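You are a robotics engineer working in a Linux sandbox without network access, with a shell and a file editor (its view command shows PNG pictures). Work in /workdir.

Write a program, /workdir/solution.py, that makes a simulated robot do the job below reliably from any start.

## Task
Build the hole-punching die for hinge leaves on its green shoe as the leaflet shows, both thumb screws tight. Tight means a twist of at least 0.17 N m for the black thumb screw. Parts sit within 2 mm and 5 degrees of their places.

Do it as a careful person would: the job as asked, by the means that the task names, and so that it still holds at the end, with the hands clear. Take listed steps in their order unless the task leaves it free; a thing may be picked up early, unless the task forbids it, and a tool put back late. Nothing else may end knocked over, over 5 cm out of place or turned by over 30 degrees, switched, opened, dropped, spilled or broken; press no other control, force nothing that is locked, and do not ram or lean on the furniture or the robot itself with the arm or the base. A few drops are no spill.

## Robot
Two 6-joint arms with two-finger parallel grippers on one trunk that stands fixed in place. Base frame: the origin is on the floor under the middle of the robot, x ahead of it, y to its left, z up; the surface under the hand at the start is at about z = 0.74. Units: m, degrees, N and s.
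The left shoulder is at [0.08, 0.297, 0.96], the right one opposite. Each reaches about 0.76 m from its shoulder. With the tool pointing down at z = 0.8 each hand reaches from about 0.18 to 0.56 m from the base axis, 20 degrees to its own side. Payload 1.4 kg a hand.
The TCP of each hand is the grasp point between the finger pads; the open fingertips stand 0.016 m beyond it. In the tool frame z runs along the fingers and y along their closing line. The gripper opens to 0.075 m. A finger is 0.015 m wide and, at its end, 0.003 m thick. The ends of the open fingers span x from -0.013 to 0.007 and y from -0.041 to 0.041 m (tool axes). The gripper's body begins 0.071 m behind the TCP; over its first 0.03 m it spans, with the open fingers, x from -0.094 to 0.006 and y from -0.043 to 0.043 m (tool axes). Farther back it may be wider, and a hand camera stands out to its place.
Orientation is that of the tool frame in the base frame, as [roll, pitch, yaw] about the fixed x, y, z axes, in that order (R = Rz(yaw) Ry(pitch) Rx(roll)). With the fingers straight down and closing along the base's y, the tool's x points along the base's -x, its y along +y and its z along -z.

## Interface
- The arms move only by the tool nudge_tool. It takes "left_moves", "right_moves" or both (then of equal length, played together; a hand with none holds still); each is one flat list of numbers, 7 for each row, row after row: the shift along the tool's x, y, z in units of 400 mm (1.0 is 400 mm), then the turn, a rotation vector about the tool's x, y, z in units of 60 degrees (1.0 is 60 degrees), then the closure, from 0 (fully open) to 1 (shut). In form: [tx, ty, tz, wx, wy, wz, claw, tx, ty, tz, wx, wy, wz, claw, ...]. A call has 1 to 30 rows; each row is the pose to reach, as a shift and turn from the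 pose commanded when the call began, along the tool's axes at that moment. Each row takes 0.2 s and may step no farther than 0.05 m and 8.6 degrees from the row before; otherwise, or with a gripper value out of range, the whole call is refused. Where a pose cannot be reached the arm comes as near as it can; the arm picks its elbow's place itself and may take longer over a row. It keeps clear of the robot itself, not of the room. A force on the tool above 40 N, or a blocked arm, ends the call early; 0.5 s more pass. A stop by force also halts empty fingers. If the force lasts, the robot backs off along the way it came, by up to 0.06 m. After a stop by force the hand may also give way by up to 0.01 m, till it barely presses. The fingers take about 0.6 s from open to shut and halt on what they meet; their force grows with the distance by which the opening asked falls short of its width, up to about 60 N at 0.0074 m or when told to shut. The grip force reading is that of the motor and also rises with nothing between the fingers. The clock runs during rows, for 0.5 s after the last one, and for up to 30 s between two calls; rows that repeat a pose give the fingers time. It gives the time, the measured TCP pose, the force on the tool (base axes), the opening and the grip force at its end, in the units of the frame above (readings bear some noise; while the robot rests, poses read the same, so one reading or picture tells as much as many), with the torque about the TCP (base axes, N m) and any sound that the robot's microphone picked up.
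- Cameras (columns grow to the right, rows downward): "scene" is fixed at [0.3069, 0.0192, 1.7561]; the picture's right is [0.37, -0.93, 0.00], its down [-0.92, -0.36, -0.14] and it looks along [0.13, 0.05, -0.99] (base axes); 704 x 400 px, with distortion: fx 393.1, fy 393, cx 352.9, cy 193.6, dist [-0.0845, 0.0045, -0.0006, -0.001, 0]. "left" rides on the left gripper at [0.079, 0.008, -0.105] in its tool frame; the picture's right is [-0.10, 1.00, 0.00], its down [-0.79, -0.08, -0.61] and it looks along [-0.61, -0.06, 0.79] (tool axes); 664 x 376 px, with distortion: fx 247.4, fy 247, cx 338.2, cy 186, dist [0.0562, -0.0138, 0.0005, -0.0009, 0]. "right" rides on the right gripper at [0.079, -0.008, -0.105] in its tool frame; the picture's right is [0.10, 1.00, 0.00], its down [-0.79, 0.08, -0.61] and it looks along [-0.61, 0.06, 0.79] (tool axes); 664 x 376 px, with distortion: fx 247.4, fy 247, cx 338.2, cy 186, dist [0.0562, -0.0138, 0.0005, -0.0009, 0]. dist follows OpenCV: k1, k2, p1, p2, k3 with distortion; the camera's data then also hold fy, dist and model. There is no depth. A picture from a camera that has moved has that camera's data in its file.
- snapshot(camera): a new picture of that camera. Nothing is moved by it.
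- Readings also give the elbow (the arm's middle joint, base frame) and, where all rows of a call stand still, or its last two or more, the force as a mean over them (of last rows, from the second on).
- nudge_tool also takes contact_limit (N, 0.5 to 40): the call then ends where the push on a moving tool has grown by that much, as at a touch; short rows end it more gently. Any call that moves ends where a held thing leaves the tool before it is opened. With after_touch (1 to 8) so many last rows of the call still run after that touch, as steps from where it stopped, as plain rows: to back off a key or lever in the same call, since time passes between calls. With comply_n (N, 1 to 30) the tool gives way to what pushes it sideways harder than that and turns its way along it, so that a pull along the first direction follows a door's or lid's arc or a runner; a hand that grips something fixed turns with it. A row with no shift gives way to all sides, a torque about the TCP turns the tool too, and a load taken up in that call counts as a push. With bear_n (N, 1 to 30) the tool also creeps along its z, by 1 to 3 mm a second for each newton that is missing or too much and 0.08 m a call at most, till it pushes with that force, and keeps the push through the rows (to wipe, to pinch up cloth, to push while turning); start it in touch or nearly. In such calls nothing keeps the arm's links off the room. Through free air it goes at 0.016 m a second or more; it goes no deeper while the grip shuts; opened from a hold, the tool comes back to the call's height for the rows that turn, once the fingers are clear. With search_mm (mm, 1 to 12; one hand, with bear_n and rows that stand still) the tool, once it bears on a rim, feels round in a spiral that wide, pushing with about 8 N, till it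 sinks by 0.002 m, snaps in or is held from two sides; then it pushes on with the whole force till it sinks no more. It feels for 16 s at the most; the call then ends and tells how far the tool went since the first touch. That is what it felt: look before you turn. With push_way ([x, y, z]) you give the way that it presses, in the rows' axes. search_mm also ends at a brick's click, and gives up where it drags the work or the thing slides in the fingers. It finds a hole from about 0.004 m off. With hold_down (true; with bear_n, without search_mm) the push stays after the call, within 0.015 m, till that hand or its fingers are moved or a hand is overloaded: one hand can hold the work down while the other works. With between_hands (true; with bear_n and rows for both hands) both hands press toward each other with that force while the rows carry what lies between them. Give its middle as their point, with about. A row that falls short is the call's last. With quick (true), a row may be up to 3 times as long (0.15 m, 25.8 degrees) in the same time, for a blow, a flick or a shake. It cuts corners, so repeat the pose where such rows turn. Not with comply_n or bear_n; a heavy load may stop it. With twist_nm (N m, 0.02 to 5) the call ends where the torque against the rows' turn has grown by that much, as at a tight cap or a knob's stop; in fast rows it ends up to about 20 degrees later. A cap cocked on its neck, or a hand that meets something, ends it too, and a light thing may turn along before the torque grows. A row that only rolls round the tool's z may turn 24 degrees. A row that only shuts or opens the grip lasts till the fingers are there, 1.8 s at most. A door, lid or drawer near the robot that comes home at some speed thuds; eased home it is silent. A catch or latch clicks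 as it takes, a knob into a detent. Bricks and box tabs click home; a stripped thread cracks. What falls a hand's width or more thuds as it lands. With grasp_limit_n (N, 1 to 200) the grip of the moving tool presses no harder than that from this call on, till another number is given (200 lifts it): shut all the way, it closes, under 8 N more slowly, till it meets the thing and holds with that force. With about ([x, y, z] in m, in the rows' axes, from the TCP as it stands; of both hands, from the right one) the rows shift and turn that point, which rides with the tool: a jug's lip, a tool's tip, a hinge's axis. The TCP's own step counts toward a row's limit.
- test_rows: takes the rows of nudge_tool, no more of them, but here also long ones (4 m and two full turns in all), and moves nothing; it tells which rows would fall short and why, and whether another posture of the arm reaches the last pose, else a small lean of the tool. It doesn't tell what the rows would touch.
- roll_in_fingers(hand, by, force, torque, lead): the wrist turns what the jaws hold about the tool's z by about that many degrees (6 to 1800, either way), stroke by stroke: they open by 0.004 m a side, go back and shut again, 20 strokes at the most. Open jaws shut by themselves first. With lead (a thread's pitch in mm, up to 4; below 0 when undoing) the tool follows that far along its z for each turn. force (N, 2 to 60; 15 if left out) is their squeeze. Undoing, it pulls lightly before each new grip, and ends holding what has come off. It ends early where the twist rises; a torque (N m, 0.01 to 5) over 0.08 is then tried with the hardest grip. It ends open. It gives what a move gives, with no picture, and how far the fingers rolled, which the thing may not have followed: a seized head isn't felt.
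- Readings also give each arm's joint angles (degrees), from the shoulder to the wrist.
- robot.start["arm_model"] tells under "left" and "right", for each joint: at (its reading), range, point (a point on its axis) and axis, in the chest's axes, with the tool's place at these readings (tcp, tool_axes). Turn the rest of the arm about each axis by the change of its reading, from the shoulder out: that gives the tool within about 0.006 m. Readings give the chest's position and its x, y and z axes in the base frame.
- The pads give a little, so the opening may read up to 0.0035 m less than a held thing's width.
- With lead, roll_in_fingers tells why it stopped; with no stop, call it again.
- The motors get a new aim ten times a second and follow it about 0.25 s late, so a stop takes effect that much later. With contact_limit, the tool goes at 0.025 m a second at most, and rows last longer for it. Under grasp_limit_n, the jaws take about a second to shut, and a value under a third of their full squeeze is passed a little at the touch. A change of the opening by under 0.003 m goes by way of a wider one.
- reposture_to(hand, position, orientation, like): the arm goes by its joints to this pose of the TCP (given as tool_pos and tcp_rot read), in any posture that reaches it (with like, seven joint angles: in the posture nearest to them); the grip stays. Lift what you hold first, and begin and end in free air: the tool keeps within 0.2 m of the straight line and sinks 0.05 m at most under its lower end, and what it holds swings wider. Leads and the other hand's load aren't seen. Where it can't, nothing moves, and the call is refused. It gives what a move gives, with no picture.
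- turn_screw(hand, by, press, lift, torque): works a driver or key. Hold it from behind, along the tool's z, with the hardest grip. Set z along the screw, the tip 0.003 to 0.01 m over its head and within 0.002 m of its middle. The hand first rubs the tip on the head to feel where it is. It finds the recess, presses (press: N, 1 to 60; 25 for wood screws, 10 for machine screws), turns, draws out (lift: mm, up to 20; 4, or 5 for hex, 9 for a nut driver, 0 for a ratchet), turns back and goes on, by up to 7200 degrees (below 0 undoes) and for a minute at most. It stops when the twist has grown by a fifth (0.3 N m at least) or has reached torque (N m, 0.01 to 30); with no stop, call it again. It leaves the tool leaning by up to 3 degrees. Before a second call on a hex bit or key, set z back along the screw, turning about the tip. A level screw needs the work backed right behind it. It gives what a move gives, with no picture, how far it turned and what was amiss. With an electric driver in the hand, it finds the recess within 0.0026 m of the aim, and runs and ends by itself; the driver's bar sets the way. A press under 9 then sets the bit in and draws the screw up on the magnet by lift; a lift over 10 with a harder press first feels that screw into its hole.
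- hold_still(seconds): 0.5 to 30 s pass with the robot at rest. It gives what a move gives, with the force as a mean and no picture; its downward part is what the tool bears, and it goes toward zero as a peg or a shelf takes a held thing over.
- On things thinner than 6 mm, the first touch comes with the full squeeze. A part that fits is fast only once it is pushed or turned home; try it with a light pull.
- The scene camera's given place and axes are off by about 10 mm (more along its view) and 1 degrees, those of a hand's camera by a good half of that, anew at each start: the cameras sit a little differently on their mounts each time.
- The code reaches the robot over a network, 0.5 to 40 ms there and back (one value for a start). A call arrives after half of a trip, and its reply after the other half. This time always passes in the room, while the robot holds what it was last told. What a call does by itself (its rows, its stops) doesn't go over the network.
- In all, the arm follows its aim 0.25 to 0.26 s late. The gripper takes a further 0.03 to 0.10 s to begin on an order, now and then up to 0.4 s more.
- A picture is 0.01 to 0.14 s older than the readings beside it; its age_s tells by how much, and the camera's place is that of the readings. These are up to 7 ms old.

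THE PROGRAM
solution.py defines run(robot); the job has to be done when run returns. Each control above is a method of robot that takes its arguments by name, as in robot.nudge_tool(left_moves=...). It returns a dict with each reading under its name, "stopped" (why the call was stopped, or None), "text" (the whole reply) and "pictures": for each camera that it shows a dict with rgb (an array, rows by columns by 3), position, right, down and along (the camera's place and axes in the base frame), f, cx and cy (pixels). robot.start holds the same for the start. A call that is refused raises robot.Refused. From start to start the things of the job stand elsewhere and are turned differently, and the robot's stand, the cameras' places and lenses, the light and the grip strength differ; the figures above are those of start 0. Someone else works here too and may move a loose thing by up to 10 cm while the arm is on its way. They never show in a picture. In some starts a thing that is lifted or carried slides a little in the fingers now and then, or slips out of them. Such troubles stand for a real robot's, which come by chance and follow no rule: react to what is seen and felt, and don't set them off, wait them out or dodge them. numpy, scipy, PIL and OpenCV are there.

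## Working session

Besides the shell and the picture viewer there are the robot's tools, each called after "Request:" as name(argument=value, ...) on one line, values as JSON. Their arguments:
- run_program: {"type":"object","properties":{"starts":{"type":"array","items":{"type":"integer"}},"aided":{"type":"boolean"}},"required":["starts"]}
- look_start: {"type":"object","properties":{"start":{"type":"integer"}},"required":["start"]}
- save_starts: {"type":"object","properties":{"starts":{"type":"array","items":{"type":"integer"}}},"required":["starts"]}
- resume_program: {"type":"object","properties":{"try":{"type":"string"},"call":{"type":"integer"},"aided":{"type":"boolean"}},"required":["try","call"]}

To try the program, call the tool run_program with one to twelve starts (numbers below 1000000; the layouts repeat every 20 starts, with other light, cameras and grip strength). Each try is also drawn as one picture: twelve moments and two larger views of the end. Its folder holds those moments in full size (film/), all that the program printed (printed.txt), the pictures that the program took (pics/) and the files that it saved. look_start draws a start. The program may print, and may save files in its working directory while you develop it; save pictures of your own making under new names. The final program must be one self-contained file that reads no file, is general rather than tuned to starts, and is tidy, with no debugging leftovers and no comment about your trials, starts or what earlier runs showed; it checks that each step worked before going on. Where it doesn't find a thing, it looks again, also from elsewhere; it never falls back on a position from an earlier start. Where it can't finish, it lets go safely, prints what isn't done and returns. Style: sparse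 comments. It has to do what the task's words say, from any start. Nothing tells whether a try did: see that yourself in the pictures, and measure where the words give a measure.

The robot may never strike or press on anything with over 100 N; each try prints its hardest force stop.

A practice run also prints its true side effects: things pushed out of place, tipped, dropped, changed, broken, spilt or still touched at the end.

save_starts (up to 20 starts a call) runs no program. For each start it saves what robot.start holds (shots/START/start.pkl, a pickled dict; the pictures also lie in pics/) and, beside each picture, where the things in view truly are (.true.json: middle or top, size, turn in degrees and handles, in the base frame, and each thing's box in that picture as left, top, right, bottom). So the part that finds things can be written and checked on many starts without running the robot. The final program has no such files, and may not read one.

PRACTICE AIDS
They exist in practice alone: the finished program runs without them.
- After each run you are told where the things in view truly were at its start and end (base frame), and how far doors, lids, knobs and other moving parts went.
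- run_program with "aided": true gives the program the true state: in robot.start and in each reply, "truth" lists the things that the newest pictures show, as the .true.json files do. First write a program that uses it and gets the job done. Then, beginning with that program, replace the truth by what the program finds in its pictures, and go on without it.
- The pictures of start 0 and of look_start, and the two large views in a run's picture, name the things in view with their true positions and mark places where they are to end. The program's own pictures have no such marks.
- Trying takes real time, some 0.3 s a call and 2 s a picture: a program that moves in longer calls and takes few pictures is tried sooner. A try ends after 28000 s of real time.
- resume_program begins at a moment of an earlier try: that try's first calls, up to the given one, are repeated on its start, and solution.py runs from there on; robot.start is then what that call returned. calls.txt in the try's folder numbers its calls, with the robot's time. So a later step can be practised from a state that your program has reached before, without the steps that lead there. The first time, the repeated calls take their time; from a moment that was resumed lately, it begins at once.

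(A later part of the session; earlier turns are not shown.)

View /workdir/w/a.png

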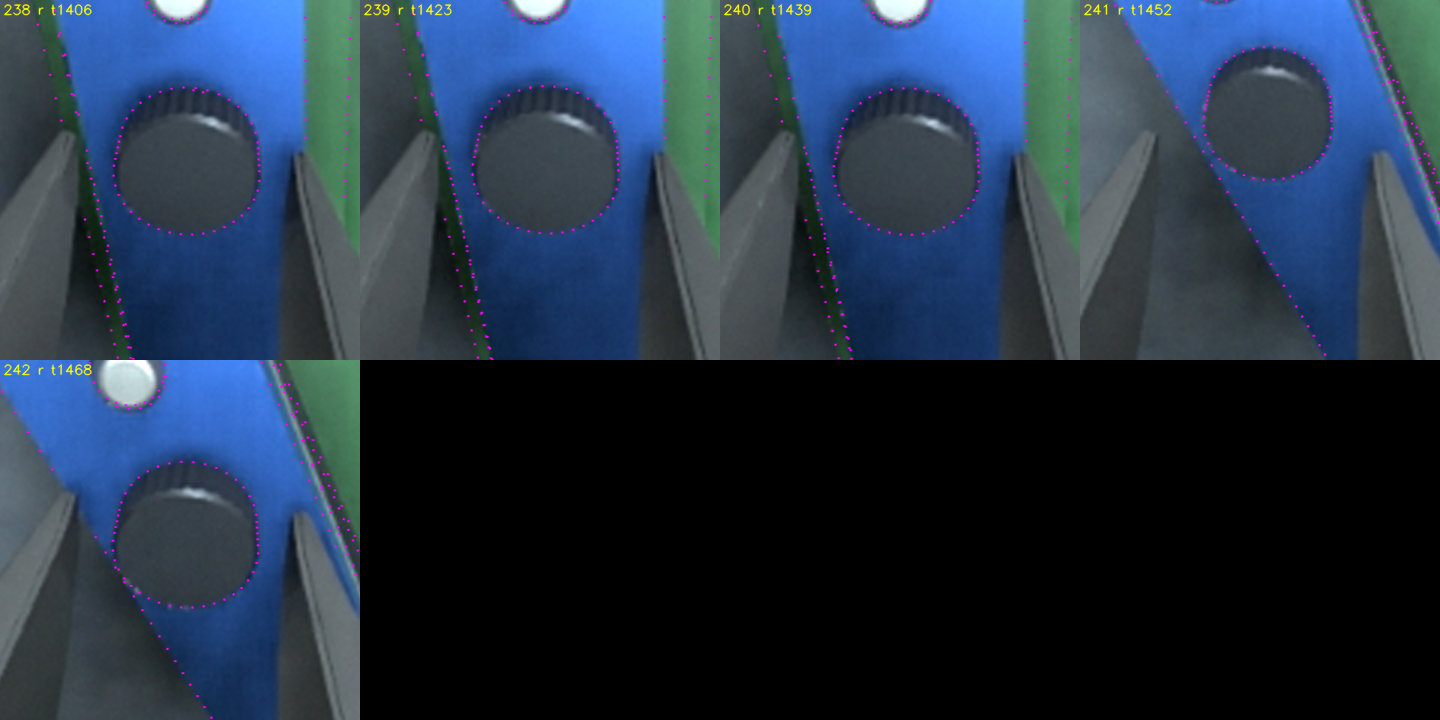

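```bash
cd /workdir; ls; wc -l src/*.py lib/*.py; cat src/a_geo.py
```

```text
lib
pics
resume.txt
runs
shots
solution.py
src
start0
w
   364 src/a_geo.py
   366 src/b_see.py
   312 src/c_arm.py
   253 src/d_find.py
   256 src/e_plan.py
   759 src/f_job.py
     7 lib/build.py
    27 lib/data.py
   202 lib/dbg.py
    36 lib/dev.py
    14 lib/ed.py
     3 lib/final.py
    34 lib/kin.py
    13 lib/plot.py
    51 lib/vis.py
  2697 total
"""Builds the hole-punching die: dowels, die plate, bushes, pillars, springs, punch plate, punches, top plate, screws.

One Kalman filter holds the errors of both arms and the poses of all things. It is fed by fitting the things'
edges to the pictures of the hand cameras. Lengths are in m, joint angles in degrees.
"""
import cv2
import numpy as np
from scipy.spatial import ConvexHull
from scipy.spatial.transform import Rotation

MM = 1e-3
DEG = np.pi / 180
EYE = np.eye(3)
UP = EYE[2]
TABLE = 0.74
norm = np.linalg.norm


# ---------------------------------------------------------------- geometry

def skew(v):
    return np.array([[0, -v[2], v[1]], [v[2], 0, -v[0]], [-v[1], v[0], 0]])


def cross(a, b):
    return np.stack([a[..., 1] * b[..., 2] - a[..., 2] * b[..., 1], a[..., 2] * b[..., 0] - a[..., 0] * b[..., 2],
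                     a[..., 0] * b[..., 1] - a[..., 1] * b[..., 0]], -1)


def unit(v):
    return v / (norm(v, axis=-1, keepdims=True) + 1e-12)


def rot(v):
    return cv2.Rodrigues(np.asarray(v, float))[0]


def apply(R, v):
    return (R @ np.asarray(v)[..., None])[..., 0]


def rotvec(R):
    return Rotation.from_matrix(R).as_rotvec()


def turned(axis, degrees):
    """Turns about the x, y or z axis (0, 1, 2) by one angle or by a stack of them."""
    a = np.asarray(degrees)[..., None, None] * DEG
    K = skew(EYE[axis])
    return EYE + np.sin(a) * K + (1 - np.cos(a)) * (K @ K)


def yawed(degrees):
    return turned(2, degrees)


def bearing(v):
    return np.arctan2(v[..., 1], v[..., 0]) / DEG


def lean(v):
    """The angle between a direction and straight up."""
    return np.arccos(np.clip(v[..., 2], -1, 1)) / DEG


def wrap(angle, period=360):
    return (angle + period / 2) % period - period / 2


def swing(a, b):
    """The shortest rotation vector that turns direction a into b."""
    axis = cross(a, b)
    return unit(axis) * np.arctan2(norm(axis), a @ b)


def lever(r):
    """Carries a twist (shift, turn) over to the point that lies r farther on."""
    A = np.eye(6)
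    A[:3, 3:] = -skew(r)
    return A


def twice(R):
    return np.kron(np.eye(2), R)


def tool_axes(heading, tilt):
    """Fingers down, then swung by tilt toward heading; they close on a level line."""
    return yawed(heading) @ turned(1, -tilt) @ np.diag([-1., 1, -1])


# ---------------------------------------------------------------- kinematics

JOINT_LOW = np.array([-148, -88, 24, -88, 2, -118.])
JOINT_HIGH = np.array([173, 118, 175, 88, 178, 118.])
LINK_MASS = np.array([1.47, .98, .47, .4, .7])


def forward(side, q):
    """Tool pose, and a point and the direction of each joint axis. side is 1 for left, -1 for right."""
    points = np.array([[.06, 0, .96], [.08, 0, .96], [.08, 0, 1.224], [.02, 0, 1.469], [.02, 0, 1.543],
                       [.02, 0, 1.543], [.064, -.1663 * side, 1.543]]) + [0, .3 * side, 0]
    axes = np.array([[0, 0, -side], [0, 1, 0], [0, 1, 0], [0, 1, 0], [-side, 0, 0], [0, 1, 0.]])
    R, p = EYE, np.zeros(3)
    for i in range(6):
        r = rot(axes[i] * q[i] * DEG)
        points[i], axes[i], p, R = R @ points[i] + p, R @ axes[i], p + R @ (points[i] - r @ points[i]), R @ r
    return R @ points[6] + p, R @ np.array([[1, 0, 0], [0, 0, -side], [0, side, 0]]), points[:6], axes


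def inverse(side, p, R):
    """Joint angles for a tool pose, or for a stack of poses; nan where it is out of reach."""
    x, z = R[..., 0], R[..., 2]
    wrist = p - .044 * x - .1663 * z - [.06, .3 * side, .96]
    a = np.arctan2(wrist[..., 1], wrist[..., 0])
    out = np.stack([np.cos(a), np.sin(a), 0 * a], -1)
    pitch = np.arctan2((z * out).sum(-1), z[..., 2]) % (2 * np.pi)
    r = (wrist * out).sum(-1) - .02 - .074 * np.sin(pitch)
    h = wrist[..., 2] - .074 * np.cos(pitch)
    upper, fore = .264, np.hypot(.06, .245)
    c = (r * r + h * h - upper ** 2 - fore ** 2) / (2 * upper * fore)
    bend = np.where(abs(c) <= 1, np.arccos(np.clip(c, -1, 1)), np.nan)
    q2 = np.arctan2(r, h) - np.arctan2(fore * np.sin(bend), upper + fore * np.cos(bend))
    q3 = bend + np.arctan2(.06, .245)
    q5 = np.arccos(np.clip(-side * cross(out, z)[..., 2], -1, 1))
    x0 = np.cos(pitch)[..., None] * out - np.sin(pitch)[..., None] * UP
    q6 = np.arctan2((cross(x0, x) * z).sum(-1), (x0 * x).sum(-1))
    return np.stack([-side * a, q2, q3, pitch - q2 - q3, q5, -side * q6], -1) / DEG


def joint_room(q):
    """Degrees left to the nearest joint limit."""
    return np.nan_to_num(np.minimum(q - JOINT_LOW, JOINT_HIGH - q).min(-1), nan=-99)


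def jacobian(p, points, axes):
    """Twist of the tool at p for one degree of each joint."""
    return np.vstack([cross(axes, p - points).T, axes.T]) * DEG


def gravity_torque(R, points, axes):
    centres = np.vstack([(points[1:4] + points[2:5]) / 2, points[4] + np.outer([.02, .08], R[:, 2])])
    moments = cross(centres[None] - points[:, None], np.outer(LINK_MASS, -9.8 * UP)[None])
    return np.triu((moments * axes[:, None]).sum(-1), -1).sum(1)


# ---------------------------------------------------------------- shapes

def segment(a, b, step):
    a, b = np.array(a, float), np.array(b, float)
    n = max(1, round(norm(b - a) / step))
    return np.c_[a + np.outer((np.arange(n) + .5) / n, b - a), np.tile((b - a) / n, (n, 1))]


def circle(x, y, z, r, n):
    a = (np.arange(n) + .5) * 2 * np.pi / n
    c, s = r * np.cos(a), r * np.sin(a)
    return np.c_[x + c, y + s, z + 0 * a, -s * 2 * np.pi / n, c * 2 * np.pi / n, 0 * a]


def rectangle(hx, hy, z, step, y=0):
    c = [(hx, y - hy, z), (hx, y + hy, z), (-hx, y + hy, z), (-hx, y - hy, z)]
    return np.vstack([segment(c[i - 1], c[i], step) for i in range(4)])


def corners(xs, ys, zs):
    return np.array([[x, y, z] for x in xs for y in ys for z in zs], float)


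class Solid:
    """A convex piece, from its corners in mm."""

    def __init__(self, points):
        self.points = np.array(points, float) * MM
        planes = np.unique(ConvexHull(self.points).equations.round(5), axis=0)
        self.normals, self.offsets = planes[:, :3], planes[:, 3]
        self.centre = self.points.mean(0)
        self.radius = norm(self.points - self.centre, axis=1).max()

    def distance(self, X):
        return (X @ self.normals.T + self.offsets).max(-1)

    def hides(self, eye, X, margin):
        rays = X - eye
        hidden = norm(cross(unit(rays), self.centre - eye), axis=1) < self.radius + 2 * abs(margin)
        if hidden.any():
            slope = rays[hidden] @ self.normals.T + 1e-12
            t = (margin - self.offsets - self.normals @ eye) / slope
            enter = np.where(slope < 0, t, 0).max(1).clip(0)
            hidden[hidden] = enter < np.where(slope > 0, t, 1).min(1).clip(None, 1)
        return hidden


def block(hx, hy, z0, z1, y=0):
    return Solid(corners((-hx, hx), (y - hy, y + hy), (z0, z1)))


class Shape:
    """Solids, and edges given as rows of a point and a step along the edge, in mm."""
    round = False

    def __init__(self, solids, edges, holes=(), mass=0.):
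        self.solids, self.mass = solids, mass
        rims = [circle(x, y, z, r, int(8 + 2 * r)) for x, y, z, r in holes]
        self.lines = np.vstack(list(edges) + rims) * MM
        self.is_hole = np.arange(len(self.lines)) >= sum(map(len, edges))
        self.points = points = np.vstack([s.points for s in solids])
        self.height = points[:, 2].max()
        self.centre = (points.min(0) + points.max(0)) / 2
        self.reach = norm(points - self.centre, axis=1).max()

    def edges(self, eye):
        return self.lines, self.is_hole

    def sketch(self, eyes):
        """A few edges for each of many eyes, which of them show, and the turn about z that they need."""
        thin = len(self.lines) // 60 + 1
        lines, solid = self.lines[::thin] * np.repeat([1, thin], 3), self.solids[0]
        on_face = abs(lines[:, :3] @ solid.normals.T + solid.offsets) < 1e-5
        facing = eyes @ solid.normals.T + solid.offsets > 0
        return lines[None].astype(np.float32), (facing @ on_face.T) | ~on_face.any(1), np.zeros(len(eyes))

    def lowest(self, R):
        return (self.points @ R[..., 2, :, None]).min((-1, -2))

    def resting(self, R):
        """Where the origin lies when the middle is over a point on which the shape rests."""
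        return -(R @ self.centre) * [1, 1, 0] - self.lowest(R)[..., None] * UP


class Plate(Shape):
    def __init__(self, width, length, height, holes, mass):
        hx, hy = width / 2, length / 2
        edges = [rectangle(hx, hy, height, 4), rectangle(hx, hy, 0, 6)]
        edges += [segment(c, c + UP * height, 4) for c in corners((-hx, hx), (-hy, hy), (0,))]
        rims = [(0, y, height, r) for at, r in holes for y in {at, -at}]
        super().__init__([block(hx, hy, 0, height)], edges, rims, mass)
        self.width, self.length = width * MM, length * MM


class Turned(Shape):
    """A part that is round about its z, from pieces (r0, z0, r1, z1) and the heights of its crisp rims."""
    round = True

    def __init__(self, pieces, crisp, mass, bore=0):
        profile = np.array([(0, pieces[0][1])] + [p for piece in pieces for p in (piece[:2], piece[2:])] + [(0, pieces[-1][3])])
        profile = profile[np.r_[True, norm(np.diff(profile, axis=0), axis=1) > 0]]
        faces = unit(np.diff(profile, axis=0))[:, ::-1] * [1, -1]
        rims, sides = [], []
        for (r, z), before, after in zip(profile[1:-1], faces[:-1], faces[1:]):
            if before[0] * after[1] - before[1] * after[0] > 0:
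                rims.append(circle(0, 0, z, r, int(8 + 2.5 * r)))
                sides += [np.r_[before, after, z in crisp]] * len(rims[-1])
        groups = np.split(np.array(pieces), [i + 1 for i in range(len(pieces) - 1) if pieces[i + 1][0] > pieces[i][2]])
        solids = [Solid(np.vstack([circle(0, 0, z, r, 12)[:, :3] for r, z in group.reshape(-1, 2)])) for group in groups]
        super().__init__(solids, rims, [(0, 0, pieces[-1][3], bore)] if bore else (), mass)
        self.sides = np.array(sides + [(0, 1, 0, 1, 1)] * (len(self.lines) - len(sides)))
        self.flanks = np.vstack([segment((r0, 0, z0), (r1, 0, z1), 1.8) for r0, z0, r1, z1 in pieces]) * MM
        self.pieces = np.array(pieces) * MM
        self.radius = self.pieces[:, ::2].max()
        self.width = 2 * self.radius
        self.shaft = self.pieces[self.pieces[:, 1] < .015, ::2].max()
        self.even = self.shaft == self.radius
        self.lying = max(range(60, 91), key=lambda a: self.lowest(turned(1, a)) - (turned(1, a) @ self.centre)[2])
        self.sketches = np.array([self.outline_from(level) for level in np.arange(-82.5, 90, 15)], np.float32)

    def outline_from(self, elevation, count=28):
        eye = self.centre + .25 * np.array([np.cos(elevation * DEG), 0, np.sin(elevation * DEG)])
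        lines = self.edges(eye)[0]
        lines = lines[~np.any([solid.hides(eye, lines[:, :3], -.2 * MM) for solid in self.solids], 0)]
        length = norm(cross(lines[:, 3:], unit(eye - self.centre)), axis=1)
        chosen = np.searchsorted(length.cumsum(), (np.arange(count) + .5) * length.sum() / count)
        return np.c_[lines[chosen, :3], lines[chosen, 3:] * (length.sum() / count / length[chosen])[:, None]]

    def sketch(self, eyes):
        level = (np.arcsin(unit(eyes - self.centre)[:, 2]) / DEG + 90) // 15
        return self.sketches[level.astype(int)], True, np.arctan2(eyes[:, 1], eyes[:, 0])

    def edges(self, eye):
        sight = eye - self.lines[:, :3]
        sight = np.c_[(sight[:, :2] * unit(self.lines[:, :2])).sum(1), sight[:, 2]]
        first, second = ((sight * self.sides[:, k:k + 2]).sum(1) > 0 for k in (0, 2))
        shown = (first != second) | first & (self.sides[:, 4] > 0)
        lines = [self.lines[shown]]
        r, _, z, dr, _, dz = self.flanks.T
        opening = np.arccos(np.clip((r + dr / dz * (eye[2] - z)) / norm(eye[:2]), -1, 1))
        for sign in (1, -1):
            a = np.arctan2(eye[1], eye[0]) + sign * opening
            c, s = np.cos(a), np.sin(a)
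            lines.append(np.c_[r * c, r * s, z, dr * c, dr * s, dz][abs(np.sin(opening)) > .3])
        lines = np.vstack(lines)
        return lines, np.r_[self.is_hole[shown], np.zeros(len(lines) - shown.sum(), bool)]


SHOE_TOP = 0.762
RACK_HOLES = [(0, -25, 4.6), (0, 25, 4.6), (0, 75, 4.6), (-52, -5, 4.6), (-52, 60, 4.6),
              (50, -80, 5), (50, -35, 5), (50, 15, 7), (50, 75, 7)]
SHAPES = {
    'shoe': Shape([block(40, 98, -22, 0), block(50, 125, -22, -17)]
                  + [Solid(block(7, 7, -17, -11).points / MM + c) for c in corners((-37, 37), (-112, 112), (0,))],
                  [rectangle(40, 98, 0, 6), rectangle(50, 125, -17, 8), rectangle(40, 98, -17, 10)],
                  [(0, y, 0, r) for at, r in ((0, 2.65), (26, 2.65), (46, 3.9), (72, 5.95)) for y in {at, -at}]),
    'rack': Shape([block(76, 104, -22, 0)], [rectangle(76, 104, 0, 8), rectangle(76, 104, -22, 12)],
                  [(x, y, 0, r) for x, y, r in RACK_HOLES[:5]]),
    'tray': Shape([block(117.5, 100, -18, -12), block(103, 5, -12, 0, 35), block(103, 5, -12, 0, -35)],
                  [rectangle(117.5, 100, -12, 10), rectangle(103, 5, 0, 10, 35), rectangle(103, 5, 0, 10, -35)]),
    'leaflet': Shape([Solid(np.vstack([corners((0, 280), (-212, 212), (0,)), corners((140,), (-212, 212), (263,))]))],
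                     [segment((0, -212, 0), (0, 212, 0), 10)] + [segment((0, y, 0), (94, y, 176.6), 10) for y in (-212, 212)]),
    'dowel': Turned([(2.4, 0, 4, 1.6), (4, 1.6, 4, 34.4), (4, 34.4, 2.4, 36)], [], .014),
    'pillar': Turned([(4.3, 0, 6, 1.7), (6, 1.7, 6, 90.3), (6, 90.3, 4.3, 92)], [], .08),
    'bush': Turned([(6.3, 0, 7, .7), (7, .7, 7, 19)], [19], .02, 3),
    'spring': Turned([(10, .4, 11.3, 2.4), (11.3, 2.4, 11.3, 43.4), (11.3, 43.4, 10, 45.4)], [], .04),
    'punch': Turned([(2.5, 0, 2.5, 6), (2.5, 6, 4, 9.5), (4, 9.5, 4, 33), (6, 33, 6, 40.4), (6, 40.4, 5.4, 41)], [41], .018),
    'screw': Turned([(3, 0, 4, 1.2), (4, 1.2, 4, 20), (7, 20, 7, 29), (12.3, 29, 12.3, 38), (12.3, 38, 11.4, 39)], [20], .03),
    'die plate': Plate(40, 114, 10, ((0, 7.2), (26, 7.2), (46, 4.2)), .3),
    'punch plate': Plate(42, 174, 10, ((0, 4.2), (26, 4.2), (46, 3.5), (72, 6.3)), .2),
    'top plate': Plate(42, 174, 15, ((46, 4.3), (72, 6.3)), .3),
}

# One finger in mm, y outward from its pad.
FINGER_OUTLINE = np.array([[-54.8, 2.3, -40], [-34.1, 1.1, -15], [-7, -.1, 16], [4.5, -.1, 16], [6, .2, 16],
                           [6, 2.7, 16], [5.6, 7.8, -10.5], [5.6, 22.1, -45]])
FINGER_SECTIONS = [corners((-7, 6), (0, 2.8), (16,)), corners((-30, 6), (0, 7.8), (-10.5,)),
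                   corners((-84, 6), (0, 33), (-71,))]
PADS = np.array([0, 0, 10 * MM])
FINGER_SOLIDS = {sign: [Solid(np.vstack(FINGER_SECTIONS[i:i + 2]) * [1, sign, 1]) for i in (0, 1)] for sign in (1, -1)}


class Relief:
    """The height of the things over a patch of the table."""

    def __init__(self, bodies, centre=(.5, 0), half=(.45, .7), cell=3 * MM, floor=TABLE):
        self.cell, self.corner = cell, np.array(centre[:2]) - half
        self.size = (2 * np.array(half) / cell).astype(int)
        self.maps = {0: np.full(self.size, floor, np.float32)}
        for body in bodies:
            p, R, _ = body.pose()
            for solid in body.shape.solids:
                self.add(solid, p, R)

    def cells(self, X):
        return ((X[..., :2] - self.corner) / self.cell + .5).astype(np.int32).clip(0, self.size - 1)

    def add(self, solid, p, R):
        cells = self.cells(solid.points @ R.T + p)
        (i0, j0), (i1, j1) = cells.min(0), cells.max(0) + 1
        x, y = np.ogrid[i0:i1, j0:j1]
        top, bottom = np.inf, -np.inf
        for n, d in zip(solid.normals @ R.T, solid.offsets):
            room = -d - n[0] * (x * self.cell + self.corner[0] - p[0]) - n[1] * (y * self.cell + self.corner[1] - p[1])
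            if n[2] > -1e-6:
                top = np.minimum(top, room / max(n[2], 1e-6))
            else:
                bottom = np.maximum(bottom, room / n[2])
        patch = self.maps[0][i0:i1, j0:j1]
        patch[:] = np.where(top >= bottom, np.maximum(patch, top + p[2]), patch)

    def height(self, X, margin=0):
        """The greatest height within margin of each point."""
        k = round(margin / self.cell)
        if k not in self.maps:
            self.maps[k] = cv2.dilate(self.maps[0], cv2.getStructuringElement(cv2.MORPH_ELLIPSE, (2 * k + 1,) * 2))
        cells = self.cells(X)
        return self.maps[k][cells[..., 0], cells[..., 1]]
```

```bash
cd /workdir; cat src/b_see.py
```

```text
# ---------------------------------------------------------------- pictures

class Field:
    """Values for each pixel of a picture, within a span, kept as whole numbers to save memory."""

    def __init__(self, values, span, kind=np.uint8):
        self.zero = np.iinfo(kind).max // 2
        self.unit = span / self.zero
        self.data = (values / self.unit + self.zero + .5).clip(0, 2 * self.zero).astype(kind)

    def values(self):
        return (self.data.astype(np.float32) - self.zero) * self.unit

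    def at(self, uv):
        flat = uv.astype(np.float32).reshape(-1, 2)
        rows = np.pad(flat, ((0, 256 - len(flat) % 256), (0, 0))).reshape(-1, 256, 2)
        found = cv2.remap(self.data, rows, None, cv2.INTER_LINEAR, borderMode=cv2.BORDER_REPLICATE)
        found = found.reshape(rows.size // 2, -1)[:len(flat)].reshape(*uv.shape[:-1], found.size * 2 // rows.size)
        return (found.astype(np.float32) - self.zero) * self.unit


class View:
    """A picture of a hand camera, with the state of its arm."""

    def __init__(self, picture, arm):
        self.rgb, self.arm, self.state = picture['rgb'], arm, arm.state
        self.focal = np.array([picture['f'], picture['fy']])
        self.centre = np.array([picture['cx'], picture['cy']])
        self.dist = np.array(picture['dist'], float)
        self.size = np.array(self.rgb.shape[1::-1])
        self.cache, self.shares = {}, {}
        self.locate()

    def locate(self):
        self.p, self.R, self.A = self.arm.camera(self.state)
        self.fingers = self.arm.solids(self.state, False)
        p, R, _ = self.arm.tool(self.state)
        self.gripper_row = self.project(p + R @ [.008, 0, -.062])[1]

    def project(self, X):
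        return self.pixel((X - self.p) @ self.R)

    def pixel(self, C):
        z = np.maximum(C[..., 2], 1e-3)
        x, y = C[..., 0] / z, C[..., 1] / z
        r = np.minimum(x * x + y * y, 3)
        k1, k2, p1, p2, k3 = self.dist.tolist()
        (fx, fy), (cx, cy) = self.focal.tolist(), self.centre.tolist()
        return np.stack([(x * k + 2 * p1 * x * y + p2 * (r + 2 * x * x)) * fx + cx,
                         (y * k + p1 * (r + 2 * y * y) + 2 * p2 * x * y) * fy + cy], -1)

    def rays(self, uv):
        K = np.array([[self.focal[0], 0, self.centre[0]], [0, self.focal[1], self.centre[1]], [0, 0, 1]])
        xy = cv2.undistortPoints(np.array(uv, float).reshape(-1, 1, 2), K, self.dist).reshape(-1, 2)
        return np.c_[xy, np.ones(len(xy))] @ self.R.T

    def on_plane(self, uv, z):
        rays = self.rays(uv)
        return self.p + rays * ((z - self.p[2]) / np.minimum(rays[:, 2], -1e-3))[:, None]

    def inside(self, uv):
        u, v = uv[..., 0], uv[..., 1]
        behind_gripper = (v > self.gripper_row) & (abs(u - self.centre[0]) < 270)
        return (u > 4) & (v > 4) & (u < self.size[0] - 5) & (v < self.size[1] - 5) & ~behind_gripper

    @property
    def image(self):
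        """Brightness and two colour differences, on a scale on which shade and light count alike."""
        if 'image' not in self.cache:
            log = cv2.LUT(self.rgb, (np.log(np.arange(256) + 24.) * 100).astype(np.float32))
            self.cache['image'] = Field(cv2.transform(log, np.array([[.3, .4, .3], [.9, -.9, 0], [.4, .4, -.8]])), 600, np.uint16)
        return self.cache['image']

    def edge_field(self, blur):
        """The direction of the edges (as a doubled angle), with their strength levelled."""
        if blur not in self.cache:
            smooth = cv2.GaussianBlur(self.image.values(), (0, 0), .8)
            gx, gy = (cv2.Sobel(smooth, -1, *d, scale=1 / 8) for d in ((1, 0), (0, 1)))
            xx, yy, xy = (cv2.transform(a * b, np.ones((1, 3))) for a, b in ((gx, gx), (gy, gy), (gx, gy)))
            level = np.sqrt(xx + yy + 1e-6) * (np.sqrt(xx + yy) + 5)
            self.cache[blur] = Field(cv2.GaussianBlur(cv2.merge([(xx - yy) / level, 2 * xy / level]), (0, 0), blur), 1)
        return self.cache[blur]

    def agreement(self, uv, normal, blur):
        """How well the picture bears out edges at uv (any leading shape) with these normals."""
        field = self.edge_field(blur).at(uv)
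        nx, ny = normal[..., 0], normal[..., 1]
        return field[..., 0] * (nx * nx - ny * ny) + field[..., 1] * 2 * nx * ny

    def nearest_edge(self, uv, normal, radius, darker):
        """Offset along the normal and strength of the likeliest edge; darker tells which side must be darker."""
        k = np.arange(-2 * radius - 2, 2 * radius + 3) * .5
        line = uv[:, None] + normal[:, None] * k[:, None]
        along = (normal[:, ::-1] * [.8, -.8])[:, None]
        profile = self.image.at(line) / 2 + (self.image.at(line + along) + self.image.at(line - along)) / 4
        slope, k = profile[:, 2:] - profile[:, :-2], k[2:-2]
        g = np.where(darker[:, None] * slope[..., 0] <= 0, norm(slope, axis=2), 0)
        peaks = (g[:, 1:-1] >= g[:, :-2]) & (g[:, 1:-1] > g[:, 2:])
        score = np.sqrt(g[:, 1:-1]) * peaks * np.exp(-(k / radius) ** 2)
        i, j = np.arange(len(uv)), score.argmax(1)
        a, b, c = g[i, j], g[i, j + 1], g[i, j + 2]
        return k[j] + .25 * np.clip((a - c) / np.minimum(a - 2 * b + c, -1e-6), -1, 1), b * (score[i, j] > 0)


class Outline:
    """The edges of one body that a view should show, and how they shift with a twist of the body."""

    def __init__(self, view, body, pose, lines, is_hole):
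        self.view, self.body = view, body
        self.origin, R, A = pose
        self.A = A - lever(self.origin - view.p) @ view.A
        self.X, self.step = lines[:, :3] @ R.T + self.origin, lines[:, 3:] @ R.T
        self.outward = cross(self.step, R[:, 2]) * is_hole[:, None]
        self.keep(view.inside(view.project(self.X)) & ((self.X - view.p) @ view.R[:, 2] > .02))

    def keep(self, chosen):
        self.X, self.step, self.outward = self.X[chosen], self.step[chosen], self.outward[chosen]

    def prepare(self):
        view, X = self.view, self.X
        self.uv = view.project(X)
        slope = np.stack([view.project(X + e * 1e-5) - self.uv for e in EYE], -1) / 1e-5
        along = np.einsum('nij,nj->ni', slope, self.step)
        self.weight = np.minimum(norm(along, axis=1) / 3, 1)
        self.normal = unit(along)[:, ::-1] * [-1, 1]
        self.darker = -np.sign(np.einsum('ni,nij,nj->n', self.normal, slope, self.outward))
        self.shift = np.concatenate([slope, cross((X - self.origin)[:, None], slope)], -1)
        self.J = np.einsum('ni,nij->nj', self.normal, self.shift)

    def moved(self, twist):
        return self.view.project((self.X - self.origin) @ rot(twist[3:]).T + self.origin + twist[:3])

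    def match(self, twist, radius):
        """Normal equations for the twist from the edges near the moved outline; sets the share that fits."""
        offset, strength = self.view.nearest_edge(self.moved(twist), self.normal, radius, self.darker)
        trust = strength ** 2 / (strength ** 2 + 7 ** 2)
        self.fit = np.average(trust * np.exp(-(offset / .9) ** 2), weights=self.weight)
        w = self.weight * trust / (1 + (offset / (.25 * radius)) ** 2) / (.25 * radius) ** 2
        return (self.J.T * w) @ self.J, self.J.T @ (w * (offset + self.J @ twist))


def root_of(covariance):
    values, vectors = np.linalg.eigh(covariance)
    return vectors * np.sqrt(values.clip(0))


def rough_twists(outlines, S, random):
    """Searches the uncertain directions for the twists that lay the outlines on the pictures' edges."""
    root = root_of(S)
    shift = np.concatenate([o.shift @ root[6 * i:6 * i + 6] for i, o in enumerate(outlines)])
    uv, normal, weight = (np.concatenate([getattr(o, name) for o in outlines]) for name in ('uv', 'normal', 'weight'))
    source = np.concatenate([np.full(len(o.X), id(o.view)) for o in outlines])
    thin = max(1, len(uv) // 220)
    shift, uv, normal, weight, source = (x[::thin] for x in (shift, uv, normal, weight, source))
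    flat = shift.reshape(-1, len(S))
    values, vectors = np.linalg.eigh(flat.T @ flat / len(uv))
    wide = values > .8 ** 2
    if not wide.any():
        return np.zeros(len(S))
    pixels, basis = np.sqrt(values[wide]), vectors[:, wide]
    modes = (flat @ basis).T.astype(np.float32)
    best = np.zeros((1, len(pixels)))
    widest = float(pixels.max())
    stages = [(np.inf, 3, int(np.clip(8 * widest ** 2, 100, 2500)))] if widest > 2.5 else []
    stages += [(6, 3, 400)] * (widest > 6) + [(3, 3, 300)] * (widest > 6) + [(2, 1.2, 250), (1, 1.2, 150)]
    for spread, blur, count in stages:
        steps = random.normal(size=(count, len(pixels))) * np.minimum(1.2, spread / pixels)
        trials = np.vstack([best, best[random.integers(len(best), size=count)] + steps])
        at = uv + (trials.astype(np.float32) @ modes).reshape(len(trials), -1, 2)
        score = -.25 * (trials ** 2).sum(1)
        for view in dict.fromkeys(o.view for o in outlines):
            k = source == id(view)
            score += view.agreement(at[:, k], normal[k], blur) @ weight[k] * thin if k.any() else 0
        best = trials[np.argsort(-score)[:12 if spread > 3 else 4]]
    return root @ basis @ best[0]


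# ---------------------------------------------------------------- estimate

class Body:
    """A thing with its pose: in the room, or in the tool frame of the arm that holds it."""

    def __init__(self, world, kind, p, R, covariance):
        self.world, self.kind, self.shape = world, kind, SHAPES[kind]
        self.p, self.R = np.array(p, float), R
        self.holder = None
        self.seat = None
        self.tight = False
        self.misses = 0
        self.slot = world.add_states(covariance)

    def pose(self):
        A = np.zeros((6, len(self.world.P)))
        if self.holder is None:
            A[:, self.slot] = np.eye(6)
            return self.p, self.R, A
        p, R, tool = self.holder.tool()
        A[:, self.slot] = twice(R)
        return p + R @ self.p, R @ self.R, A + lever(R @ self.p) @ tool

    def point(self, x=0., y=0., z=0.):
        p, R, _ = self.pose()
        return p + R @ [x, y, z]

    def correct(self, change):
        self.p, self.R = self.p + change[self.slot][:3], rot(change[self.slot][3:]) @ self.R

    def loosen(self, shift, turn):
        """Adds uncertainty, in mm and degrees: in the room's axes, or in the tool's and about the pads."""
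        A = lever(self.p - PADS) if self.holder else np.eye(6)
        self.world.P[self.slot, self.slot] += A @ spread_of(shift, turn) @ A.T

    def tie(self, base, point, shift, turn):
        """Takes in that the body sits square on a point of another, within so many mm and degrees."""
        (p, R, A), (bp, bR, bA) = self.pose(), base.pose()
        error = np.r_[bp + bR @ point - p, swing(R[:, 2], bR[:, 2]) if self.shape.round else rotvec(bR @ R.T)]
        self.world.observe(A - lever(p - bp) @ bA, error, np.sqrt(np.diag(spread_of(shift, turn))))

    def rest_at(self, height, angle):
        """Takes in that the middle of a round body lies at this height, and that its axis leans by this angle."""
        p, R, A = self.pose()
        r, axis = R @ self.shape.centre, R[:, 2]
        error = np.r_[height - (p + r)[2], swing(axis, yawed(bearing(axis)) @ turned(1, angle)[:, 2])]
        fixed = EYE[:2] if angle % 180 == 0 else unit(cross(UP, axis))[None]
        self.world.observe(np.vstack([lever(r)[2] @ A, fixed @ A[3:]]), np.r_[error[0], fixed @ error[1:]],
                           [.3 * MM] + [.3 * DEG] * len(fixed))

    def centre_in_hand(self):
        """Takes in that the closing fingers have centred the body, and squared it unless it lay far askew."""
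        self.loosen([.5, 3, .4], [8, 1, 8])
        axes = self.R.T[2:] if self.shape.round else self.R.T[1:]
        r = axes.T @ axes @ (PADS - self.p)
        A = np.zeros((len(axes) + 1, len(self.world.P)))
        A[0, self.slot], A[1:, self.slot] = lever(r)[1], np.c_[0 * axes, cross(axes, EYE[1])]
        wedged = max(norm(axes[:, 1]) - 4 * DEG, 0) * (not self.shape.round)
        self.world.observe(A, -np.r_[(self.p + r)[1], axes[:, 1]], [.15 * MM + .005 * wedged] + [.3 * DEG + .6 * wedged] * len(axes))

    def pass_to(self, holder):
        p, R, A = self.pose()
        if holder is not None:
            tp, tR, tool = holder.tool()
            p, R, A = tR.T @ (p - tp), tR.T @ R, twice(tR.T) @ (A - lever(p - tp) @ tool)
        self.p, self.R, self.holder = p, R, holder
        self.world.redefine(self.slot, A)


def spread_of(shift, turn):
    return np.diag(np.r_[np.ones(3) * shift * MM, np.ones(3) * turn * DEG] ** 2)


class World:
    def __init__(self):
        self.P = np.zeros((0, 0))
        self.arms, self.bodies, self.doubts = [], [], []
        self.random = np.random.default_rng(0)

    def add_states(self, covariance):
        slot = slice(len(self.P), len(self.P) + len(covariance))
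        self.P = np.pad(self.P, (0, len(covariance)))
        self.P[slot, slot] = covariance
        return slot

    def add(self, kind, p, R, shift, turn):
        self.bodies.append(Body(self, kind, p, R, spread_of(shift, turn)))
        return self.bodies[-1]

    def doubt(self, body):
        """Forgets a body; it takes more to believe in one at this place again."""
        self.bodies.remove(body)
        self.doubts.append((body.kind, body.p))

    def doubted(self, kind, p):
        return sum(k == kind and norm(p - q) < .012 for k, q in self.doubts)

    def all(self, kind):
        return [b for b in self.bodies if b.kind == kind]

    def lying(self, but=None):
        """The bodies that no hand holds."""
        return [b for b in self.bodies if not b.holder and b is not but]

    def redefine(self, slot, A):
        self.P[slot] = A @ self.P
        self.P[:, slot] = self.P @ A.T

    def correct(self, change):
        for thing in self.arms + self.bodies:
            thing.correct(change)

    def observe(self, A, error, sigma):
        """Takes in that A times the change of the state is error, give or take sigma."""
        PA = self.P @ A.T
        gain = PA @ np.linalg.inv(A @ PA + np.diag(np.ones(len(A)) * np.square(sigma)))
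        self.correct(gain @ error)
        self.P -= gain @ PA.T
        self.P = (self.P + self.P.T) / 2

    def outlines(self, view, bodies):
        view.locate()
        poses = {b: b.pose() for b in self.bodies}
        found = []
        for body in bodies:
            p, R, _ = poses[body]
            if norm(p - view.p) < (.45 if body.shape.round else .7):
                found.append(Outline(view, body, poses[body], *body.shape.edges((view.p - p) @ R)))
        found = [o for o in found if len(o.X) >= 8]
        if not found:
            return []
        X = np.vstack([o.X for o in found])
        owner = np.concatenate([np.full(len(o.X), id(o.body)) for o in found])
        seen = np.ones(len(X), bool)
        for body, (p, R, _) in poses.items():
            near = seen & (norm(cross(unit(X - view.p), p + R @ body.shape.centre - view.p), axis=1) < body.shape.reach + MM)
            for chosen, margin in ((near & (owner == id(body)), -.2 * MM), (near & (owner != id(body)), .6 * MM * body.shape.round - .1 * MM)):
                for solid in body.shape.solids if chosen.any() else ():
                    seen[chosen] &= ~solid.hides((view.p - p) @ R, (X[chosen] - p) @ R, margin)
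        for arm in self.arms:
            for solid, p, R in arm.solids(view.state if arm is view.arm else None, arm is not view.arm):
                seen &= ~solid.hides((view.p - p) @ R, (X - p) @ R, MM)
        for o in found:
            o.keep(seen[owner == id(o.body)])
        found = [o for o in found if len(o.X) >= 8]
        for o in found:
            o.prepare()
        return [o for o in found if o.weight.sum() > 4]

    def align(self, outlines):
        """The twists that fit the outlines to their picture, with what the filter needs to take them in."""
        A = np.vstack([o.A for o in outlines])
        PA = self.P @ A.T
        S = A @ PA
        blocks = [slice(6 * i, 6 * i + 6) for i in range(len(outlines))]
        for o, k in zip(outlines, blocks):
            S[k, k] += spread_of(.6 * norm(o.origin - o.view.p), .03)
        own = np.array([np.sqrt(np.trace(o.shift.mean(0) @ S[k, k] @ o.shift.mean(0).T)) for o, k in zip(outlines, blocks)])
        twists = rough_twists(outlines, S, self.random) if own.max() > 1.5 else np.zeros(len(S))
        for radius in (4, 3, 2, 2) if own.max() > 1.5 else (3, 2, 2):
            H, b = np.zeros_like(S), np.zeros(len(S))
            for o, k in zip(outlines, blocks):
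                Hk, bk = o.match(twists[k], radius)
                if radius > 2 or o.fit > .2:
                    H[k, k], b[k] = Hk, bk
            M = np.linalg.inv(np.eye(len(S)) + H @ S)
            twists = S @ M @ b
        for o, k in zip(outlines, blocks):
            o.twist = twists[k]
        return PA @ M @ b, PA @ M @ H @ PA.T

    def fit(self, views, bodies):
        """Corrects the estimate by some pictures. Each then tells for these bodies the share of their edges that it shows."""
        for last in (False, False, True):
            outlines = [o for view in views for o in self.outlines(view, bodies)]
            if not outlines:
                return
            change, learnt = self.align(outlines)
            self.correct(change)
            if last or max(abs(o.shift @ o.twist).max() for o in outlines) < 6:
                break
        self.P -= (learnt + learnt.T) / 2
        for o in outlines:
            o.view.locate()
            o.view.shares[o.body] = o.fit
            o.view.outlines = [x for x in getattr(o.view, 'outlines', []) if x.body is not o.body] + [o]  # DEV
```

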